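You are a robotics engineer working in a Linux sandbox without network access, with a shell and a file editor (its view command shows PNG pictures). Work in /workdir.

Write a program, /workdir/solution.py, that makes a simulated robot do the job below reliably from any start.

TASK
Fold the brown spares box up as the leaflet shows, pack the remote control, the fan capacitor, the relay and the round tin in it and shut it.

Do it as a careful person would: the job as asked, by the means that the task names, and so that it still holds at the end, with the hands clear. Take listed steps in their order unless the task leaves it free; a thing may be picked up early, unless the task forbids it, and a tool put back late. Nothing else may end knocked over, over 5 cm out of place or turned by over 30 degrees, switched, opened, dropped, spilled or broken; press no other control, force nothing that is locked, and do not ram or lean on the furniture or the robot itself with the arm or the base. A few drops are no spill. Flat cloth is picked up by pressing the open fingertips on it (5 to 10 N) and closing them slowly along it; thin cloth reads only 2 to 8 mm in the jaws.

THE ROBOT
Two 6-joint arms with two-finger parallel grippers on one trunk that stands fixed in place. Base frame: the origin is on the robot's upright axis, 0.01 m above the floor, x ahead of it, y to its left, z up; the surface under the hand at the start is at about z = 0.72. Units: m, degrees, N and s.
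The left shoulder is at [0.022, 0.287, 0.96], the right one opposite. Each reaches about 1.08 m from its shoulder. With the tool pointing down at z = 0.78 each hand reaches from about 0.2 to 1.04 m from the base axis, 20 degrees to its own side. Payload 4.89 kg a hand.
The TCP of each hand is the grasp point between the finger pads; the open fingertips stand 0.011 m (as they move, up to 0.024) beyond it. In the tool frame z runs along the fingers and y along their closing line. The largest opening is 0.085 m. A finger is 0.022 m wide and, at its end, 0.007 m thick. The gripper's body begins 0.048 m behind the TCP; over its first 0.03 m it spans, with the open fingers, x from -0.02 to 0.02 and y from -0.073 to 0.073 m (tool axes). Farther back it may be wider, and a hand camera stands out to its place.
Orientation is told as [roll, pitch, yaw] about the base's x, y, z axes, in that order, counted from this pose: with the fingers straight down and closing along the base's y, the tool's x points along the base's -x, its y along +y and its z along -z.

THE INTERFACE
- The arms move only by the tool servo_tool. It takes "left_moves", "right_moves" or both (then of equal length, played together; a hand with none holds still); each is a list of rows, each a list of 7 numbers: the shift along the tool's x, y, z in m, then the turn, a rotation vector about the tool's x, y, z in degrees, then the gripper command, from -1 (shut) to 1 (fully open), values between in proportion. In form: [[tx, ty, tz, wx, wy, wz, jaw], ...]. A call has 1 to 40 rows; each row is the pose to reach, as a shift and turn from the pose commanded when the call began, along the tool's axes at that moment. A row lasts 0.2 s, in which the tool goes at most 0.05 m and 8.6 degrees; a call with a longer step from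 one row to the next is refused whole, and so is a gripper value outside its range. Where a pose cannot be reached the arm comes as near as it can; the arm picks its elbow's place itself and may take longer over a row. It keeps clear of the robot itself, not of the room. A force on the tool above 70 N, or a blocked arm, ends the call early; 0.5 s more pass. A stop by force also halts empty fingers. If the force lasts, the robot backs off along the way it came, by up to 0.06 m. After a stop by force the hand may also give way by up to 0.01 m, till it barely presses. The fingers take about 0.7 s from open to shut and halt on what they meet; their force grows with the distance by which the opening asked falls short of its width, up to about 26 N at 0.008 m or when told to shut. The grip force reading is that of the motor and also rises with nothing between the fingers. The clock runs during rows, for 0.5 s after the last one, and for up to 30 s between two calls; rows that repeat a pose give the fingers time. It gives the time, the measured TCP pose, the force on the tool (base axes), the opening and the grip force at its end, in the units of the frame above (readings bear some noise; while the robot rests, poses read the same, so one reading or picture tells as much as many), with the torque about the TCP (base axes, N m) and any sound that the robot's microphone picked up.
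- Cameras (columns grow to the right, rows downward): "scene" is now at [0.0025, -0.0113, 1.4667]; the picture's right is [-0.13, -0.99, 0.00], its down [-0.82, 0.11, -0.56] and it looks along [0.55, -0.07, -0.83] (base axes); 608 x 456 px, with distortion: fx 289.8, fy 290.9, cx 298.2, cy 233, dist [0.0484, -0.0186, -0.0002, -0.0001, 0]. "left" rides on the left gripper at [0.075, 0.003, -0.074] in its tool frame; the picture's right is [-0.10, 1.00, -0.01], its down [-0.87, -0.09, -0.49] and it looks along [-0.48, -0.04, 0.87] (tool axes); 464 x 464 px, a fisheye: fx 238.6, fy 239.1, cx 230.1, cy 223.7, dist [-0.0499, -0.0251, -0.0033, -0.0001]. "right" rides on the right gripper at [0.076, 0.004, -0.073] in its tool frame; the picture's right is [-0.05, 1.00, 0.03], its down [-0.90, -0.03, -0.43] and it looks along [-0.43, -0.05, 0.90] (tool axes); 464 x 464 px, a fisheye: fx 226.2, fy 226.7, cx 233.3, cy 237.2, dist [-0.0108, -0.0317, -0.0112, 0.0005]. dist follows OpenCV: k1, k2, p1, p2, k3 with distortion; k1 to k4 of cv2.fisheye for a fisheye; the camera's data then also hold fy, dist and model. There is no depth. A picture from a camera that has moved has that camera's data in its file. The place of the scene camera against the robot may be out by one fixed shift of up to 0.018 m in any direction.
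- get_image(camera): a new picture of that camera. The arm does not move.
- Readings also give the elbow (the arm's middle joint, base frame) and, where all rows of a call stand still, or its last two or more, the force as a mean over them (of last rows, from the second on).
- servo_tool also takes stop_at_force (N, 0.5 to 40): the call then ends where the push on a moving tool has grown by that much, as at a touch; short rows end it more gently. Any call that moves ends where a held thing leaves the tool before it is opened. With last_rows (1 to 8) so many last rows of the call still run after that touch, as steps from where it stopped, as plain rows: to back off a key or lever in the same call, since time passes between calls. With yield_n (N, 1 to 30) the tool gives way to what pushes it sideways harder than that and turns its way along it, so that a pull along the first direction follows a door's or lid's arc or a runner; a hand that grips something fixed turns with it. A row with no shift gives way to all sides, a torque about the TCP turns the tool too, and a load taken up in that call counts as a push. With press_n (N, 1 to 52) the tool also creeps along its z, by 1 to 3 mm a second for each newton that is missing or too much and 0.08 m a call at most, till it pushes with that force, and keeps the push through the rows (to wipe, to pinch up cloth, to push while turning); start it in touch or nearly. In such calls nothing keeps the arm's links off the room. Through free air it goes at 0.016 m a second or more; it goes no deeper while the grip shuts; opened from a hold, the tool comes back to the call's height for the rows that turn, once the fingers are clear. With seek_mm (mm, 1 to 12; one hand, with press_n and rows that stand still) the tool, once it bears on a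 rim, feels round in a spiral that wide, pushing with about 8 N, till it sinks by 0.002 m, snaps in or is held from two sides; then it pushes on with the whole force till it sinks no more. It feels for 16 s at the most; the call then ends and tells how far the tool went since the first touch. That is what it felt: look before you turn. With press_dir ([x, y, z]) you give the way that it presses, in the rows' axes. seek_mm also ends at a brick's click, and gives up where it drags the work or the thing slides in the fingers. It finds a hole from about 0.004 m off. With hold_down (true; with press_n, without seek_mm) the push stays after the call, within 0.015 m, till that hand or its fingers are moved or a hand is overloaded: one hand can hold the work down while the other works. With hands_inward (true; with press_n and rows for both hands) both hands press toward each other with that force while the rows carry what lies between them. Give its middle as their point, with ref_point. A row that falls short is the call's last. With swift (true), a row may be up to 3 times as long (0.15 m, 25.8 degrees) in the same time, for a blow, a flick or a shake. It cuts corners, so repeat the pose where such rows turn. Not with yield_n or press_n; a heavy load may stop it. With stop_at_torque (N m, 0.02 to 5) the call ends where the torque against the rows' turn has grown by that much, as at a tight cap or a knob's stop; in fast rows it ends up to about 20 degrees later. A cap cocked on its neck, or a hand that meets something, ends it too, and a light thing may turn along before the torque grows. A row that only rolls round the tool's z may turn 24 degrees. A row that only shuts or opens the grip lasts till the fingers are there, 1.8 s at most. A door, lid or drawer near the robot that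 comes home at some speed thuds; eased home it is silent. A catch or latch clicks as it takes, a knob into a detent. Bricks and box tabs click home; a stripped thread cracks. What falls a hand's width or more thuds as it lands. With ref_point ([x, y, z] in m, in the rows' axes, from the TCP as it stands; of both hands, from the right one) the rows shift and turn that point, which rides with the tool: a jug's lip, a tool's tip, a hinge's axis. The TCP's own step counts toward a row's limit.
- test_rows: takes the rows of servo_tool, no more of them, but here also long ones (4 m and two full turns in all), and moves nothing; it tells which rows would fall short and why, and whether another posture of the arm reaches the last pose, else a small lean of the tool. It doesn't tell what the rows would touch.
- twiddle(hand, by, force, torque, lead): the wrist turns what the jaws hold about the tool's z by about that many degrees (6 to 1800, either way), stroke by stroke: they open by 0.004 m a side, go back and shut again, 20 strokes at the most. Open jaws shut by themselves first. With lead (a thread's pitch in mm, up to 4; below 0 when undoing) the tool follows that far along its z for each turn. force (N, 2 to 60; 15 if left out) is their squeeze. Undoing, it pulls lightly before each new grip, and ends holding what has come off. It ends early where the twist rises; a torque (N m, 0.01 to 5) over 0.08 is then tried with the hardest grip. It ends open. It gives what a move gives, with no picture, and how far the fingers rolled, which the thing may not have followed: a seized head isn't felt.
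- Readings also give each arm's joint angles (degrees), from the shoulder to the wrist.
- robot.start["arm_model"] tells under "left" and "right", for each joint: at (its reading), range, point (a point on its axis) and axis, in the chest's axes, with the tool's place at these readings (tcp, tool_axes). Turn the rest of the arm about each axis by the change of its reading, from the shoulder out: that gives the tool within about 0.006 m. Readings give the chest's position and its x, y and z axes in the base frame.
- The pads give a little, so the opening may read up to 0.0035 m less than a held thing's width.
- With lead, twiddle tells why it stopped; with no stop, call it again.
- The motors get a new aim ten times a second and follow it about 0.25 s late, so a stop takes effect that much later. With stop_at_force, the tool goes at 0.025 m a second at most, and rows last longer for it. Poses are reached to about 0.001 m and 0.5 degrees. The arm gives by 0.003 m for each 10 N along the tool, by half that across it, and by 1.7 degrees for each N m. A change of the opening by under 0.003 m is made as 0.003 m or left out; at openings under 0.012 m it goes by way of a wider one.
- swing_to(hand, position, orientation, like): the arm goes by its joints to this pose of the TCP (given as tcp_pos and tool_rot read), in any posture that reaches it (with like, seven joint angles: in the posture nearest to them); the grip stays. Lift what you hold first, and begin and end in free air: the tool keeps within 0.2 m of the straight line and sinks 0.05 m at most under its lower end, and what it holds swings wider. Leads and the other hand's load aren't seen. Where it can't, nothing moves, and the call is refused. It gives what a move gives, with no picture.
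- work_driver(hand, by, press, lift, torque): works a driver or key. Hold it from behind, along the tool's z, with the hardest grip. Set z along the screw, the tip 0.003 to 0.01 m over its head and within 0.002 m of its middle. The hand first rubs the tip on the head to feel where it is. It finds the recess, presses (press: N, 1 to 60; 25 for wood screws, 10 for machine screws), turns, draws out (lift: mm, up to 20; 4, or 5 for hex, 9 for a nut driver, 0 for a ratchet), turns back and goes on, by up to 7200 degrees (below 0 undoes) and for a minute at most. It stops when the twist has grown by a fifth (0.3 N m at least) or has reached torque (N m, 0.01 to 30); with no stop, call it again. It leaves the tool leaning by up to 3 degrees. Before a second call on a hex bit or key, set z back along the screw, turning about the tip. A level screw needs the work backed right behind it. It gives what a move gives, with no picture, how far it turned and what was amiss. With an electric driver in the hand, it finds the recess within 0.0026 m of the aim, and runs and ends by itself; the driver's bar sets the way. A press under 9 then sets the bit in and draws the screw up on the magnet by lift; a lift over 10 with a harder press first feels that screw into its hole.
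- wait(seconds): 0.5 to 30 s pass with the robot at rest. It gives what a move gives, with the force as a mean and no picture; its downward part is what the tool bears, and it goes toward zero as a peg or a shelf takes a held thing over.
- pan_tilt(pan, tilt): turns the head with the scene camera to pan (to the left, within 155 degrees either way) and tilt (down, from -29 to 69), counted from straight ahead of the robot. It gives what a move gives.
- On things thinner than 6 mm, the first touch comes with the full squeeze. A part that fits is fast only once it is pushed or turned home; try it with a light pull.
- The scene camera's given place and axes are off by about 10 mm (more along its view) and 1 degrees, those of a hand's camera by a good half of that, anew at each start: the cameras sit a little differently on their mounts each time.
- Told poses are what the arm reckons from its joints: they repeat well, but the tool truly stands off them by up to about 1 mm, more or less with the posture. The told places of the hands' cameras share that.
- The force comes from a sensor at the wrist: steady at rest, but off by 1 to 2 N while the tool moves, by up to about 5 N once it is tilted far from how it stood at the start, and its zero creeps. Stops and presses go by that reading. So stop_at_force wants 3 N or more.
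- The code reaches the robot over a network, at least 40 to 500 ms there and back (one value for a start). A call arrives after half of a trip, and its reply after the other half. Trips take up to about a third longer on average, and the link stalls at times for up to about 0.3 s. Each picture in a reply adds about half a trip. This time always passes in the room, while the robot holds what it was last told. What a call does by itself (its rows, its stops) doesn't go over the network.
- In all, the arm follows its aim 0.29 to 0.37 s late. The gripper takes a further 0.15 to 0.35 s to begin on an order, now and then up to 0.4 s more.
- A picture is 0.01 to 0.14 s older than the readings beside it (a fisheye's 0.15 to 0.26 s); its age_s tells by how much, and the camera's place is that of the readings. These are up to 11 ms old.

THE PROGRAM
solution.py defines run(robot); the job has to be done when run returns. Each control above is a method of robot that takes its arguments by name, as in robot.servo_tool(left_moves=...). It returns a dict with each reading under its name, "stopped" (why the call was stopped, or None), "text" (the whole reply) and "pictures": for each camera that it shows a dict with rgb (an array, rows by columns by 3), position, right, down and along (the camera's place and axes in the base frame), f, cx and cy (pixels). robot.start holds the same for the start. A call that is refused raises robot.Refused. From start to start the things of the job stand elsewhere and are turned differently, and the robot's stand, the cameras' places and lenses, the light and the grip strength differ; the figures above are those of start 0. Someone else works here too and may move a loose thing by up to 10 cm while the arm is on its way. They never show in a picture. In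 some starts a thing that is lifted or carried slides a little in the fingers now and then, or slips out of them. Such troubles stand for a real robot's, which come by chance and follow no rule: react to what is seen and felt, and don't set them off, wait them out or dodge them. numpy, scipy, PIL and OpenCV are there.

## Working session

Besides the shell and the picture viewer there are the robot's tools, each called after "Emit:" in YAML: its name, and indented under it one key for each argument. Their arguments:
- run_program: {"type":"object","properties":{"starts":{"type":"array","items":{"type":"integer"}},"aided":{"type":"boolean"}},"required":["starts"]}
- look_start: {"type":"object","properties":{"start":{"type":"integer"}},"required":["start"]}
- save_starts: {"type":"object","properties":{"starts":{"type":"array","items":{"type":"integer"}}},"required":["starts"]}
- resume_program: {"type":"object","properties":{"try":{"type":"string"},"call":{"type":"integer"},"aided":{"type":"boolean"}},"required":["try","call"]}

Start 0 reads:
clock: 0.0
left_tcp_pos: [0.619, 0.1212, 1.0581]
left_tool_rot: [0.0, 0.0, -0.1]
left_ft_force: [0.0, 0.0, 0.0]
left_torque: [0.0, 0.0, 0.0]
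left_grip_width: 0.085
left_finger_force: 0.1
left_joint angles: [15.9, 18.2, 0.0, 81.2, 99.4, 90.0, 15.9]
left_elbow: [0.1861, 0.377, 1.364]
right_tcp_pos: [0.5978, -0.3725, 1.0466]
right_tool_rot: [0.0, -0.1, -0.1]
right_ft_force: [0.0, 0.0, 0.0]
right_torque: [0.0, 0.0, 0.0]
right_grip_width: 0.085
right_finger_force: 0.0
right_joint angles: [-9.3, 5.7, 0.0, 98.2, 104.0, 90.0, -9.3]
right_elbow: [0.1031, -0.4201, 1.3829]
chest position: [0.0001, -0.0001, 0.9599]
chest axes: [[1.0, -0.0005, 0.0], [0.0005, 1.0, 0.0], [0.0, 0.0, 1.0]]
head pan, tilt: [-7.2, 56.2]
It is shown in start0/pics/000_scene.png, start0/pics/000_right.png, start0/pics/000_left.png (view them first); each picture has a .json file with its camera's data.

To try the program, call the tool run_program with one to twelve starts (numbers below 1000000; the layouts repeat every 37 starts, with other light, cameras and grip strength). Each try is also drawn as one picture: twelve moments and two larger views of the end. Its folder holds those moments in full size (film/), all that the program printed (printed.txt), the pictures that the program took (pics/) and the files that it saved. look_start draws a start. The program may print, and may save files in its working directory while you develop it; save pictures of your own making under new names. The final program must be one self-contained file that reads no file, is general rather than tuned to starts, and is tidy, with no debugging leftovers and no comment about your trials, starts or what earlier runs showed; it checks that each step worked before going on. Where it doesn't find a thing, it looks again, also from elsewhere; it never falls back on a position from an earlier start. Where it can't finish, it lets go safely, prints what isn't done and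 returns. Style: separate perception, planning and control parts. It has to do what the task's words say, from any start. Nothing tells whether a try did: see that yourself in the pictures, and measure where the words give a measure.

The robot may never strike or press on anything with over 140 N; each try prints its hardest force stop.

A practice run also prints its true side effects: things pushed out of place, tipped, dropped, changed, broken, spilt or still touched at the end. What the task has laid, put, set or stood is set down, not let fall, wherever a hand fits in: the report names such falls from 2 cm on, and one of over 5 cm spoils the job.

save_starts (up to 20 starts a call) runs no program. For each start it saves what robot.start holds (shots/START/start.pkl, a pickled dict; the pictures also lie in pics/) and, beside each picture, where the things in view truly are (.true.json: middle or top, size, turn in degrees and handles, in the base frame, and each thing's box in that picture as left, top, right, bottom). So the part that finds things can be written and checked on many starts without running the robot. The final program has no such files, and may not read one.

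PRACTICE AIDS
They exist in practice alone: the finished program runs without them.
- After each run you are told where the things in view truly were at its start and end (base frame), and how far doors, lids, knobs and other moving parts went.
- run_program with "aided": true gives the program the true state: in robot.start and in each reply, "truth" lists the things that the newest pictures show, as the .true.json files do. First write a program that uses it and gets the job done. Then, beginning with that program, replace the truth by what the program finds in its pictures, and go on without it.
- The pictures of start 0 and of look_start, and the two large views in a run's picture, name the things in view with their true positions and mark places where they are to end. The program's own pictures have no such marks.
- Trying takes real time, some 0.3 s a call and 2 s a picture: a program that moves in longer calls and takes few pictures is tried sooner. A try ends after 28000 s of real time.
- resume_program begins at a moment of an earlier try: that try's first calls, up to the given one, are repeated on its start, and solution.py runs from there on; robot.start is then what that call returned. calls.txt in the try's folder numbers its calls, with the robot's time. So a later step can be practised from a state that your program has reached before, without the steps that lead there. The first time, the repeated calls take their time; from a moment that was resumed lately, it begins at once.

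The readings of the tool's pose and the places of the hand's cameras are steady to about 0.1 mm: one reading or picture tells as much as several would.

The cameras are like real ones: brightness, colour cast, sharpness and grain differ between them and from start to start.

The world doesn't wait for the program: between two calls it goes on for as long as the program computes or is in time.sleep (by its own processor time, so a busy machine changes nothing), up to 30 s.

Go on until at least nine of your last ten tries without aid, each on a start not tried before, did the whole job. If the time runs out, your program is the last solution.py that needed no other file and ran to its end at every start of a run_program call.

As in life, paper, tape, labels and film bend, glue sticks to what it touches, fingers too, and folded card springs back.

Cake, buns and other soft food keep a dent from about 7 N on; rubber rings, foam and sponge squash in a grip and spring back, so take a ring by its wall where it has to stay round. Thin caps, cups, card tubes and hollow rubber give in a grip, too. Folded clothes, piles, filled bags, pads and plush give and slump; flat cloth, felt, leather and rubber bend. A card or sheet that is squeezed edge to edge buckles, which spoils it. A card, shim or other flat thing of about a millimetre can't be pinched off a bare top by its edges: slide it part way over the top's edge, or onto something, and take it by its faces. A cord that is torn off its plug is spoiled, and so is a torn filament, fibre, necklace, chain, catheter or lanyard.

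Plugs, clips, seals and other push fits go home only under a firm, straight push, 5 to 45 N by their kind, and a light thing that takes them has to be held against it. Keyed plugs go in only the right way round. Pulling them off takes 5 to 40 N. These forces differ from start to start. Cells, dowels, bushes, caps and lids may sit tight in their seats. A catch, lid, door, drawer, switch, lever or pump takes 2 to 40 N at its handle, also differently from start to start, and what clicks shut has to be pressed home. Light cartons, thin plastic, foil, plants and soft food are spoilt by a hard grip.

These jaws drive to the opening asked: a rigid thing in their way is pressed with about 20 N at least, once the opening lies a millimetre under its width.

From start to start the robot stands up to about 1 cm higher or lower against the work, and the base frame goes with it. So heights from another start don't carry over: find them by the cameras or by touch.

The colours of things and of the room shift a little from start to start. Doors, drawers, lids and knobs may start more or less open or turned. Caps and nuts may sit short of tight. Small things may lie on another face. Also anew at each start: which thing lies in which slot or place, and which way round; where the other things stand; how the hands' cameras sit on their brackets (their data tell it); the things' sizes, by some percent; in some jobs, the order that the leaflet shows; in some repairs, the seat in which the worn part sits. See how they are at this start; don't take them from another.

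```bash
cd /workdir; ls -laR . | head -50; cat start0/pics/*.json; nproc; free -g; python3 -c "import cv2, scipy, numpy; print(cv2.__version__, scipy.__version__, numpy.__version__)"
```

```text
.:
total 16
drwxr-xr-x  4 agent agent 4096 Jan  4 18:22 .
drwxr-xr-x 22 root  root  4096 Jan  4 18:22 ..
drwxr-xr-x  2 agent agent 4096 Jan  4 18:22 pics
drwxr-xr-x  3 agent agent 4096 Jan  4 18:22 start0

./pics:
total 8
drwxr-xr-x 2 agent agent 4096 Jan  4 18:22 .
drwxr-xr-x 4 agent agent 4096 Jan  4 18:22 ..

./start0:
total 12
drwxr-xr-x 3 agent agent 4096 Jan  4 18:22 .
drwxr-xr-x 4 agent agent 4096 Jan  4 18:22 ..
drwxr-xr-x 2 agent agent 4096 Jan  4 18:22 pics

./start0/pics:
total 1156
drwxr-xr-x 2 agent agent   4096 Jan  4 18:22 .
drwxr-xr-x 3 agent agent   4096 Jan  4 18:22 ..
-rw-r--r-- 1 agent agent    274 Jan  1  1970 000_left.json
-rw-r--r-- 1 agent agent 351580 Jan  1  1970 000_left.png
-rw-r--r-- 1 agent agent    279 Jan  1  1970 000_right.json
-rw-r--r-- 1 agent agent 338698 Jan  1  1970 000_right.png
-rw-r--r-- 1 agent agent    278 Jan  1  1970 000_scene.json
-rw-r--r-- 1 agent agent 470231 Jan  1  1970 000_scene.png
{"position": [0.5417, 0.125, 1.1315], "right": [0.097, 0.9952, 0.0094], "down": [0.8688, -0.0892, 0.487], "along": [0.4856, -0.039, -0.8733], "f": 238.6, "cx": 230.1, "cy": 223.7, "fy": 239.1, "dist": [-0.0499, -0.0251, -0.0033, -0.0001], "model": "fisheye", "age_s": 0.238}{"position": [0.5216, -0.3691, 1.1202], "right": [0.0487, 0.9984, -0.0288], "down": [0.9016, -0.0315, 0.4315], "along": [0.4298, -0.0469, -0.9017], "f": 226.2, "cx": 233.3, "cy": 237.2, "fy": 226.7, "dist": [-0.0108, -0.0317, -0.0112, 0.0005], "model": "fisheye", "age_s": 0.183}{"position": [0.0025, -0.0113, 1.4667], "right": [-0.1265, -0.992, 0.0], "down": [-0.824, 0.1051, -0.5568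], "along": [0.5523, -0.0705, -0.8306], "f": 289.8, "cx": 298.2, "cy": 233.0, "fy": 290.9, "dist": [0.0484, -0.0186, -0.0002, -0.0001, 0], "model": "radial", "age_s": 0.016}2
               total        used        free      shared  buff/cache   available
Mem:               3           0           3           0           0           3
Swap:              0           0           0
4.12.0 1.16.1 2.3.5
```

View /workdir/start0/pics/000_scene.png

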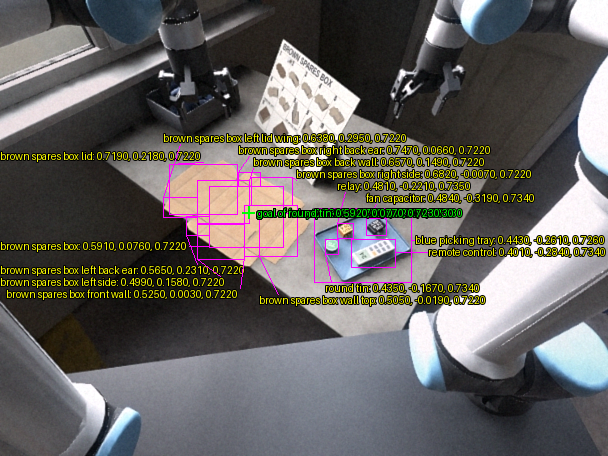

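View /workdir/start0/pics/000_right.png

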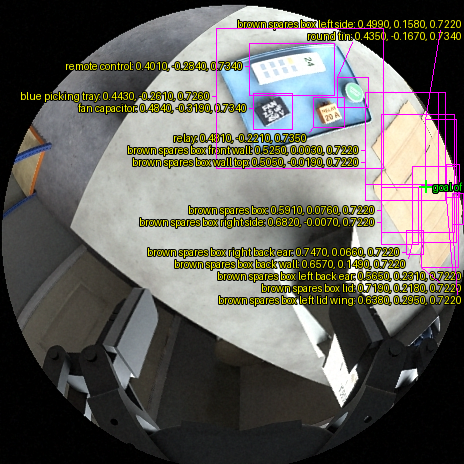

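View /workdir/start0/pics/000_left.png

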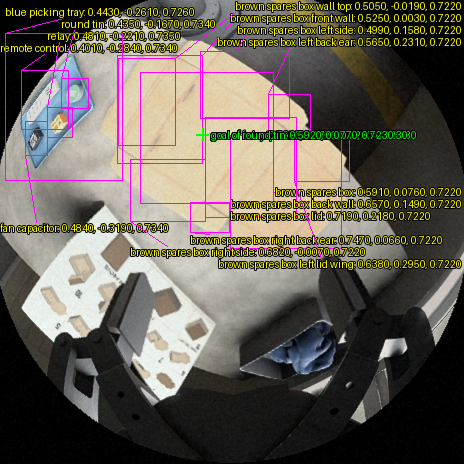

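Emit:
save_starts:
  starts: [0,1,2,3,4,5,6,7,8,9,10,11,12,13,14,15,16,17,18,19]

```text
shots/0: start.pkl, pics/000_scene.true.json, pics/000_right.true.json, pics/000_left.true.json
shots/1: start.pkl, pics/000_scene.true.json, pics/000_right.true.json, pics/000_left.true.json
shots/2: start.pkl, pics/000_scene.true.json, pics/000_right.true.json, pics/000_left.true.json
shots/3: start.pkl, pics/000_scene.true.json, pics/000_right.true.json, pics/000_left.true.json
shots/4: start.pkl, pics/000_scene.true.json, pics/000_right.true.json, pics/000_left.true.json
shots/5: start.pkl, pics/000_scene.true.json, pics/000_right.true.json, pics/000_left.true.json
shots/6: start.pkl, pics/000_scene.true.json, pics/000_right.true.json, pics/000_left.true.json
shots/7: start.pkl, pics/000_scene.true.json, pics/000_right.true.json, pics/000_left.true.json
shots/8: start.pkl, pics/000_scene.true.json, pics/000_right.true.json, pics/000_left.true.json
shots/9: start.pkl, pics/000_scene.true.json, pics/000_right.true.json, pics/000_left.true.json
shots/10: start.pkl, pics/000_scene.true.json, pics/000_right.true.json, pics/000_left.true.json
shots/11: start.pkl, pics/000_scene.true.json, pics/000_right.true.json, pics/000_left.true.json
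shots/12: start.pkl, pics/000_scene.true.json, pics/000_right.true.json, pics/000_left.true.json
shots/13: start.pkl, pics/000_scene.true.json, pics/000_right.true.json, pics/000_left.true.json
shots/14: start.pkl, pics/000_scene.true.json, pics/000_right.true.json, pics/000_left.true.json
shots/15: start.pkl, pics/000_scene.true.json, pics/000_right.true.json, pics/000_left.true.json
shots/16: start.pkl, pics/000_scene.true.json, pics/000_right.true.json, pics/000_left.true.json
shots/17: start.pkl, pics/000_scene.true.json, pics/000_right.true.json, pics/000_left.true.json
shots/18: start.pkl, pics/000_scene.true.json, pics/000_right.true.json, pics/000_left.true.json
shots/19: start.pkl, pics/000_scene.true.json, pics/000_right.true.json, pics/000_left.true.json
```

```bash
cd /workdir; ls -R shots/0; cat shots/0/pics/000_scene.true.json; echo; python3 -c "
import pickle
d=pickle.load(open('shots/0/start.pkl','rb'))
for k,v in d.items():
    if k=='pictures':
        for c,p in v.items(): print(c,{a:(b if a!='rgb' else b.shape) for a,b in p.items()})
    else: print(k,':',v)
"
```

```text
shots/0:
pics
start.pkl

shots/0/pics:
000_left.json
000_left.png
000_left.true.json
000_right.json
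000_right.png
000_right.true.json
000_scene.json
000_scene.png
000_scene.true.json
{"time_s": 0.0, "things": [{"name": "brown spares box", "centre": [0.591, 0.076, 0.722], "size": [0.193, 0.143, 0.003], "yaw": -42.0, "tilt": 0, "foot_top_z": [0.72, 0.723], "box": [209, 186, 283, 247]}, {"name": "remote control", "centre": [0.401, -0.284, 0.734], "size": [0.041, 0.124, 0.018], "yaw": 19.0, "tilt": 0, "foot_top_z": [0.724, 0.743], "box": [351, 239, 395, 267]}, {"name": "brown spares box inside", "top": [0.592, 0.077, 0.723], "size": [0.166, 0.106], "yaw": -42.0}, {"name": "fan capacitor", "centre": [0.484, -0.319, 0.734], "size": [0.048, 0.043, 0.019], "yaw": 119.0, "tilt": 0, "foot_top_z": [0.724, 0.743], "box": [366, 218, 386, 235]}, {"name": "relay", "centre": [0.481, -0.221, 0.735], "size": [0.033, 0.036, 0.022], "yaw": 114.0, "tilt": 0, "foot_top_z": [0.724, 0.746], "box": [337, 223, 353, 238]}, {"name": "round tin", "centre": [0.435, -0.167, 0.734], "size": [0.04, 0.04, 0.019], "yaw": -117.0, "tilt": 0, "foot_top_z": [0.724, 0.743], "box": [325, 239, 338, 254]}, {"name": "brown spares box back wall", "centre": [0.657, 0.149, 0.722], "moves": "turns", "axis": [0.74, -0.67, 0.0], "pivot": [0.639, 0.129, 0.722], "now": -0.0, "shut_open": [90.0, 0.0], "box": [197, 180, 249, 223]}, {"name": "brown spares box left back ear", "centre": [0.565, 0.231, 0.722], "handles": [[0.588, 0.24, 0.722]], "moves": "turns", "axis": [0.74, -0.67, 0.0], "pivot": [0.545, 0.209, 0.722], "now": 0.0, "shut_open": [90.0, 0.0], "box": [186, 216, 209, 235]}, {"name": "brown spares box left side", "centre": [0.499, 0.158, 0.722], "moves": "turns", "axis": [0.67, 0.74, 0.0], "pivot": [0.519, 0.14, 0.722], "now": -0.0, "shut_open": [90.0, 0.0], "box": [197, 224, 244, 259]}, {"name": "brown spares box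 lid", "centre": [0.719, 0.218, 0.722], "moves": "turns", "axis": [0.74, -0.67, 0.0], "pivot": [0.674, 0.168, 0.722], "now": -0.0, "shut_open": [90.0, 0.0], "box": [169, 164, 237, 214]}, {"name": "brown spares box right back ear", "centre": [0.747, 0.066, 0.722], "handles": [[0.759, 0.085, 0.722]], "moves": "turns", "axis": [0.74, -0.67, 0.0], "pivot": [0.728, 0.043, 0.722], "now": 0.0, "shut_open": [90.0, 0.0], "box": [238, 172, 260, 186]}, {"name": "brown spares box right side", "centre": [0.682, -0.007, 0.722], "moves": "turns", "axis": [-0.67, -0.74, 0.0], "pivot": [0.662, 0.011, 0.722], "now": 0.0, "shut_open": [90.0, 0.0], "box": [251, 177, 292, 205]}, {"name": "brown spares box front wall", "centre": [0.525, 0.003, 0.722], "moves": "turns", "axis": [-0.74, 0.67, 0.0], "pivot": [0.543, 0.023, 0.722], "now": -0.0, "shut_open": [90.0, 0.0], "box": [244, 205, 297, 256]}, {"name": "blue picking tray", "centre": [0.443, -0.261, 0.726], "size": [0.174, 0.236, 0.012], "yaw": -160.0, "tilt": 0, "foot_top_z": [0.72, 0.732], "box": [314, 208, 411, 282]}, {"name": "brown spares box left lid wing", "centre": [0.638, 0.295, 0.722], "handles": [[0.634, 0.316, 0.722]], "moves": "turns", "axis": [0.67, 0.74, 0.0], "pivot": [0.651, 0.279, 0.722], "now": 0.0, "shut_open": [90.0, 0.0], "box": [163, 197, 197, 217]}, {"name": "brown spares box wall top", "centre": [0.505, -0.019, 0.722], "moves": "turns", "axis": [-0.74, 0.67, 0.0], "pivot": [0.507, -0.017, 0.722], "now": -0.0, "shut_open": [90.0, 0.0], "box": [259, 213, 297, 256]}]}
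stopped : None
text : clock: 0.0
left_tcp_pos: [0.619, 0.1212, 1.0581]
left_tool_rot: [0.0, 0.0, -0.1]
left_ft_force: [0.0, 0.0, 0.0]
left_torque: [0.0, 0.0, 0.0]
left_grip_width: 0.085
left_finger_force: 0.1
left_joint angles: [15.9, 18.2, 0.0, 81.2, 99.4, 90.0, 15.9]
left_elbow: [0.1861, 0.377, 1.364]
right_tcp_pos: [0.5978, -0.3725, 1.0466]
right_tool_rot: [0.0, -0.1, -0.1]
right_ft_force: [0.0, 0.0, 0.0]
right_torque: [0.0, 0.0, 0.0]
right_grip_width: 0.085
right_finger_force: 0.0
right_joint angles: [-9.3, 5.7, 0.0, 98.2, 104.0, 90.0, -9.3]
right_elbow: [0.1031, -0.4201, 1.3829]
chest position: [0.0001, -0.0001, 0.9599]
chest axes: [[1.0, -0.0005, 0.0], [0.0005, 1.0, 0.0], [0.0, 0.0, 1.0]]
head pan, tilt: [-7.2, 56.2]
clock : 0.0
left_tcp_pos : [0.619, 0.1212, 1.0581]
left_tool_rot : [0.0, 0.0, -0.1]
left_ft_force : [0.0, 0.0, 0.0]
left_torque : [0.0, 0.0, 0.0]
left_grip_width : 0.085
left_finger_force : 0.1
left_joint angles : [15.9, 18.2, 0.0, 81.2, 99.4, 90.0, 15.9]
left_elbow : [0.1861, 0.377, 1.364]
right_tcp_pos : [0.5978, -0.3725, 1.0466]
right_tool_rot : [0.0, -0.1, -0.1]
right_ft_force : [0.0, 0.0, 0.0]
right_torque : [0.0, 0.0, 0.0]
right_grip_width : 0.085
right_finger_force : 0.0
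right_joint angles : [-9.3, 5.7, 0.0, 98.2, 104.0, 90.0, -9.3]
right_elbow : [0.1031, -0.4201, 1.3829]
chest position : [0.0001, -0.0001, 0.9599]
chest axes : [[1.0, -0.0005, 0.0], [0.0005, 1.0, 0.0], [0.0, 0.0, 1.0]]
head pan, tilt : [-7.2, 56.2]
scene {'position': array([ 0.0025, -0.0113,  1.4667]), 'right': array([-0.1265, -0.992 ,  0.    ]), 'down': array([-0.824 ,  0.1051, -0.5568]), 'along': array([ 0.5523, -0.0705, -0.8306]), 'f': 289.8, 'cx': 298.2, 'cy': 233.0, 'fy': 290.9, 'dist': array([ 0.0484, -0.0186, -0.0002, -0.0001,  0.    ]), 'model': 'radial', 'age_s': 0.016, 'rgb': (456, 608, 3)}
right {'position': array([ 0.5216, -0.3691,  1.1202]), 'right': array([ 0.0487,  0.9984, -0.0288]), 'down': array([ 0.9016, -0.0315,  0.4315]), 'along': array([ 0.4298, -0.0469, -0.9017]), 'f': 226.2, 'cx': 233.3, 'cy': 237.2, 'fy': 226.7, 'dist': array([-0.0108, -0.0317, -0.0112,  0.0005]), 'model': 'fisheye', 'age_s': 0.183, 'rgb': (464, 464, 3)}
left {'position': array([0.5417, 0.125 , 1.1315]), 'right': array([0.097 , 0.9952, 0.0094]), 'down': array([ 0.8688, -0.0892,  0.487 ]), 'along': array([ 0.4856, -0.039 , -0.8733]), 'f': 238.6, 'cx': 230.1, 'cy': 223.7, 'fy': 239.1, 'dist': array([-0.0499, -0.0251, -0.0033, -0.0001]), 'model': 'fisheye', 'age_s': 0.238, 'rgb': (464, 464, 3)}
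arm_model : {'left': {'at': [15.9, 18.17, 0.0, 81.18, 99.36, 89.99, 15.87], 'range': [[-170.0, 170.0], [-95.0, 112.0], [0.0, 0.0], [2.0, 164.0], [-66.0, 273.0], [-170.0, 170.0], [-175.0, 175.0]], 'point': [[0.06, 0.42, 0.0], [0.0222, 0.2873, 0.0], [0.0222, 0.2873, 0.0], [0.1855, 0.377, 0.4038], [0.5575, 0.271, 0.3401], [0.5227, 0.1488, 0.3401], [0.6189, 0.1214, 0.2402]], 'axis': [[0.0, 0.0, -1.0], [0.274, 0.9617, 0.0], [0.0, 0.0, 0.0], [0.274, 0.9617, 0.0], [-0.274, -0.9617, 0.0], [0.9617, -0.274, 0.0001], [-0.0001, 0.0002, 1.0]], 'slides': [False, False, False, False, False, False, False], 'tcp': [0.6189, 0.1214, 0.0981], 'tool_axes': [[-1.0, 0.0006, -0.0001], [0.0006, 1.0, -0.0002], [0.0001, -0.0002, -1.0]]}, 'right': {'at': [-9.28, 5.72, 0.0, 98.2, 103.99, 90.0, -9.26], 'range': [[-170.0, 170.0], [-95.0, 112.0], [0.0, 0.0], [2.0, 164.0], [-66.0, 273.0], [-170.0, 170.0], [-175.0, 175.0]], 'point': [[0.06, -0.42, 0.0], [0.0823, -0.2838, 0.0], [0.0823, -0.2838, 0.0], [0.1029, -0.4199, 0.4229], [0.4784, -0.4813, 0.3286], [0.4989, -0.3559, 0.3286], [0.5977, -0.3721, 0.2287]], 'axis': [[0.0, 0.0, 1.0], [0.1613, 0.9869, 0.0], [0.0, 0.0, 0.0], [0.1613, 0.9869, 0.0], [-0.1613, -0.9869, 0.0], [-0.9869, 0.1613, -0.0012], [0.0012, -0.0001, -1.0]], 'slides': [False, False, False, False, False, False, False], 'tcp': [0.5979, -0.3721, 0.0866], 'tool_axes': [[-1.0, 0.0004, -0.0012], [0.0004, 1.0, -0.0001], [0.0012, -0.0001, -1.0]]}}
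```

Emit:
save_starts:
  starts: [20,21,22,23,24,25,26,27,28,29,30,31,32,33,34,35,36]

```text
shots/20: start.pkl, pics/000_scene.true.json, pics/000_right.true.json, pics/000_left.true.json
shots/21: start.pkl, pics/000_scene.true.json, pics/000_right.true.json, pics/000_left.true.json
shots/22: start.pkl, pics/000_scene.true.json, pics/000_right.true.json, pics/000_left.true.json
shots/23: start.pkl, pics/000_scene.true.json, pics/000_right.true.json, pics/000_left.true.json
shots/24: start.pkl, pics/000_scene.true.json, pics/000_right.true.json, pics/000_left.true.json
shots/25: start.pkl, pics/000_scene.true.json, pics/000_right.true.json, pics/000_left.true.json
shots/26: start.pkl, pics/000_scene.true.json, pics/000_right.true.json, pics/000_left.true.json
shots/27: start.pkl, pics/000_scene.true.json, pics/000_right.true.json, pics/000_left.true.json
shots/28: start.pkl, pics/000_scene.true.json, pics/000_right.true.json, pics/000_left.true.json
shots/29: start.pkl, pics/000_scene.true.json, pics/000_right.true.json, pics/000_left.true.json
shots/30: start.pkl, pics/000_scene.true.json, pics/000_right.true.json, pics/000_left.true.json
shots/31: start.pkl, pics/000_scene.true.json, pics/000_right.true.json, pics/000_left.true.json
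shots/32: start.pkl, pics/000_scene.true.json, pics/000_right.true.json, pics/000_left.true.json
shots/33: start.pkl, pics/000_scene.true.json, pics/000_right.true.json, pics/000_left.true.json
shots/34: start.pkl, pics/000_scene.true.json, pics/000_right.true.json, pics/000_left.true.json
shots/35: start.pkl, pics/000_scene.true.json, pics/000_right.true.json, pics/000_left.true.json
shots/36: start.pkl, pics/000_scene.true.json, pics/000_right.true.json, pics/000_left.true.json
```

```bash
cd /workdir; mkdir -p v; cat > mont.py <<'E'
import sys, cv2, numpy as np
def mont(files, out, cols=3, scale=1.0, crop=None, labels=None):
    ims=[]
    for i,f in enumerate(files):
        im=cv2.imread(f) if isinstance(f,str) else f
        if crop: im=im[crop[1]:crop[3],crop[0]:crop[2]]
        im=cv2.resize(im,None,fx=scale,fy=scale,interpolation=cv2.INTER_CUBIC if scale>1 else cv2.INTER_AREA)
        lab = labels[i] if labels else (f if isinstance(f,str) else str(i))
        cv2.putText(im,lab[-28:],(3,14),0,0.45,(0,255,255),1)
        ims.append(im)
    h=max(i.shape[0] for i in ims); w=max(i.shape[1] for i in ims)
    rows=(len(ims)+cols-1)//cols
    M=np.zeros((rows*h,cols*w,3),np.uint8)
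    for k,i in enumerate(ims):
        M[k//cols*h:k//cols*h+i.shape[0],k%cols*w:k%cols*w+i.shape[1]]=i
    cv2.imwrite(out,M)
if __name__=='__main__':
    mont(sys.argv[4:],sys.argv[1],int(sys.argv[2]),float(sys.argv[3]))
E
python3 mont.py v/a.png 3 1 shots/{0,1,2,3,4,5,6,7,8}/pics/000_scene.png
python3 mont.py v/b.png 4 1 shots/{0,1,2,3,4,5}/pics/000_{left,right}.png
python3 - <<'E'
import json,pickle
for s in range(37):
    T={}
    for c in ('scene','left','right'):
        for t in json.load(open(f'shots/{s}/pics/000_{c}.true.json'))['things']: T[t['name']]=t
    b=T['brown spares box']; tr=[t for n,t in T.items() if 'tray' in n][0]
    d=pickle.load(open(f'shots/{s}/start.pkl','rb'))
    print(s,b['centre'],b['size'],b['yaw'],T['brown spares box inside']['size'],'tray',tr['centre'],tr['yaw'],len(T),d['head pan, tilt'])
print(list(T))
E
```

```text
0 [0.591, 0.076, 0.722] [0.193, 0.143, 0.003] -42.0 [0.166, 0.106] tray [0.443, -0.261, 0.726] -160.0 16 [-7.2, 56.2]
1 [0.484, 0.466, 0.731] [0.193, 0.143, 0.003] -2.0 [0.166, 0.106] tray [0.505, 0.161, 0.736] 172.0 16 [26.8, 52.8]
2 [0.725, 0.167, 0.731] [0.193, 0.143, 0.003] -29.0 [0.166, 0.106] tray [0.409, -0.067, 0.736] -44.0 16 [2.7, 54.5]
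3 [0.702, 0.052, 0.729] [0.193, 0.143, 0.003] -53.0 [0.166, 0.106] tray [0.474, -0.238, 0.734] -166.0 16 [-4.9, 52.9]
4 [0.845, 0.256, 0.732] [0.193, 0.143, 0.003] -2.0 [0.166, 0.106] tray [0.61, -0.111, 0.736] 108.0 13 [10.3, 48.1]
5 [0.746, 0.113, 0.722] [0.193, 0.143, 0.003] -48.0 [0.166, 0.106] tray [0.438, -0.141, 0.727] 158.0 16 [-0.8, 53.0]
6 [0.706, 0.164, 0.724] [0.193, 0.143, 0.003] -34.0 [0.166, 0.106] tray [0.433, -0.169, 0.729] -174.0 16 [-3.1, 54.9]
7 [0.446, 0.588, 0.736] [0.193, 0.143, 0.003] -2.0 [0.166, 0.106] tray [0.427, 0.185, 0.74] 64.0 16 [32.1, 53.3]
8 [0.759, 0.044, 0.736] [0.193, 0.143, 0.003] -50.0 [0.166, 0.106] tray [0.483, -0.171, 0.741] -50.0 16 [-5.3, 50.7]
9 [0.771, 0.213, 0.728] [0.193, 0.143, 0.003] -34.0 [0.166, 0.106] tray [0.516, -0.022, 0.733] -51.0 16 [4.4, 43.7]
10 [0.705, 0.037, 0.729] [0.193, 0.143, 0.003] -46.0 [0.166, 0.106] tray [0.546, -0.274, 0.734] 115.0 16 [-4.6, 51.2]
11 [0.444, 0.523, 0.735] [0.193, 0.143, 0.003] 15.0 [0.166, 0.106] tray [0.425, 0.091, 0.739] -54.0 16 [32.6, 56.0]
12 [0.796, 0.081, 0.725] [0.193, 0.143, 0.003] -22.0 [0.166, 0.106] tray [0.513, -0.129, 0.729] 160.0 16 [-16.1, 45.0]
13 [0.783, 0.168, 0.732] [0.193, 0.143, 0.003] -46.0 [0.166, 0.106] tray [0.534, -0.131, 0.737] 48.0 16 [-1.1, 49.7]
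14 [0.807, 0.118, 0.734] [0.193, 0.143, 0.003] -41.0 [0.166, 0.106] tray [0.602, -0.183, 0.739] -42.0 16 [-0.1, 48.1]
15 [0.754, 0.177, 0.74] [0.193, 0.143, 0.003] -48.0 [0.166, 0.106] tray [0.527, -0.122, 0.744] 46.0 16 [5.9, 51.6]
16 [0.762, 0.037, 0.737] [0.193, 0.143, 0.003] -56.0 [0.166, 0.106] tray [0.639, -0.286, 0.742] -107.0 16 [-11.0, 46.9]
17 [0.745, 0.088, 0.734] [0.193, 0.143, 0.003] -26.0 [0.166, 0.106] tray [0.526, -0.205, 0.739] 139.0 16 [-7.6, 50.1]Traceback (most recent call last):
  File "<stdin>", line 6, in <module>
IndexError: list index out of range
```

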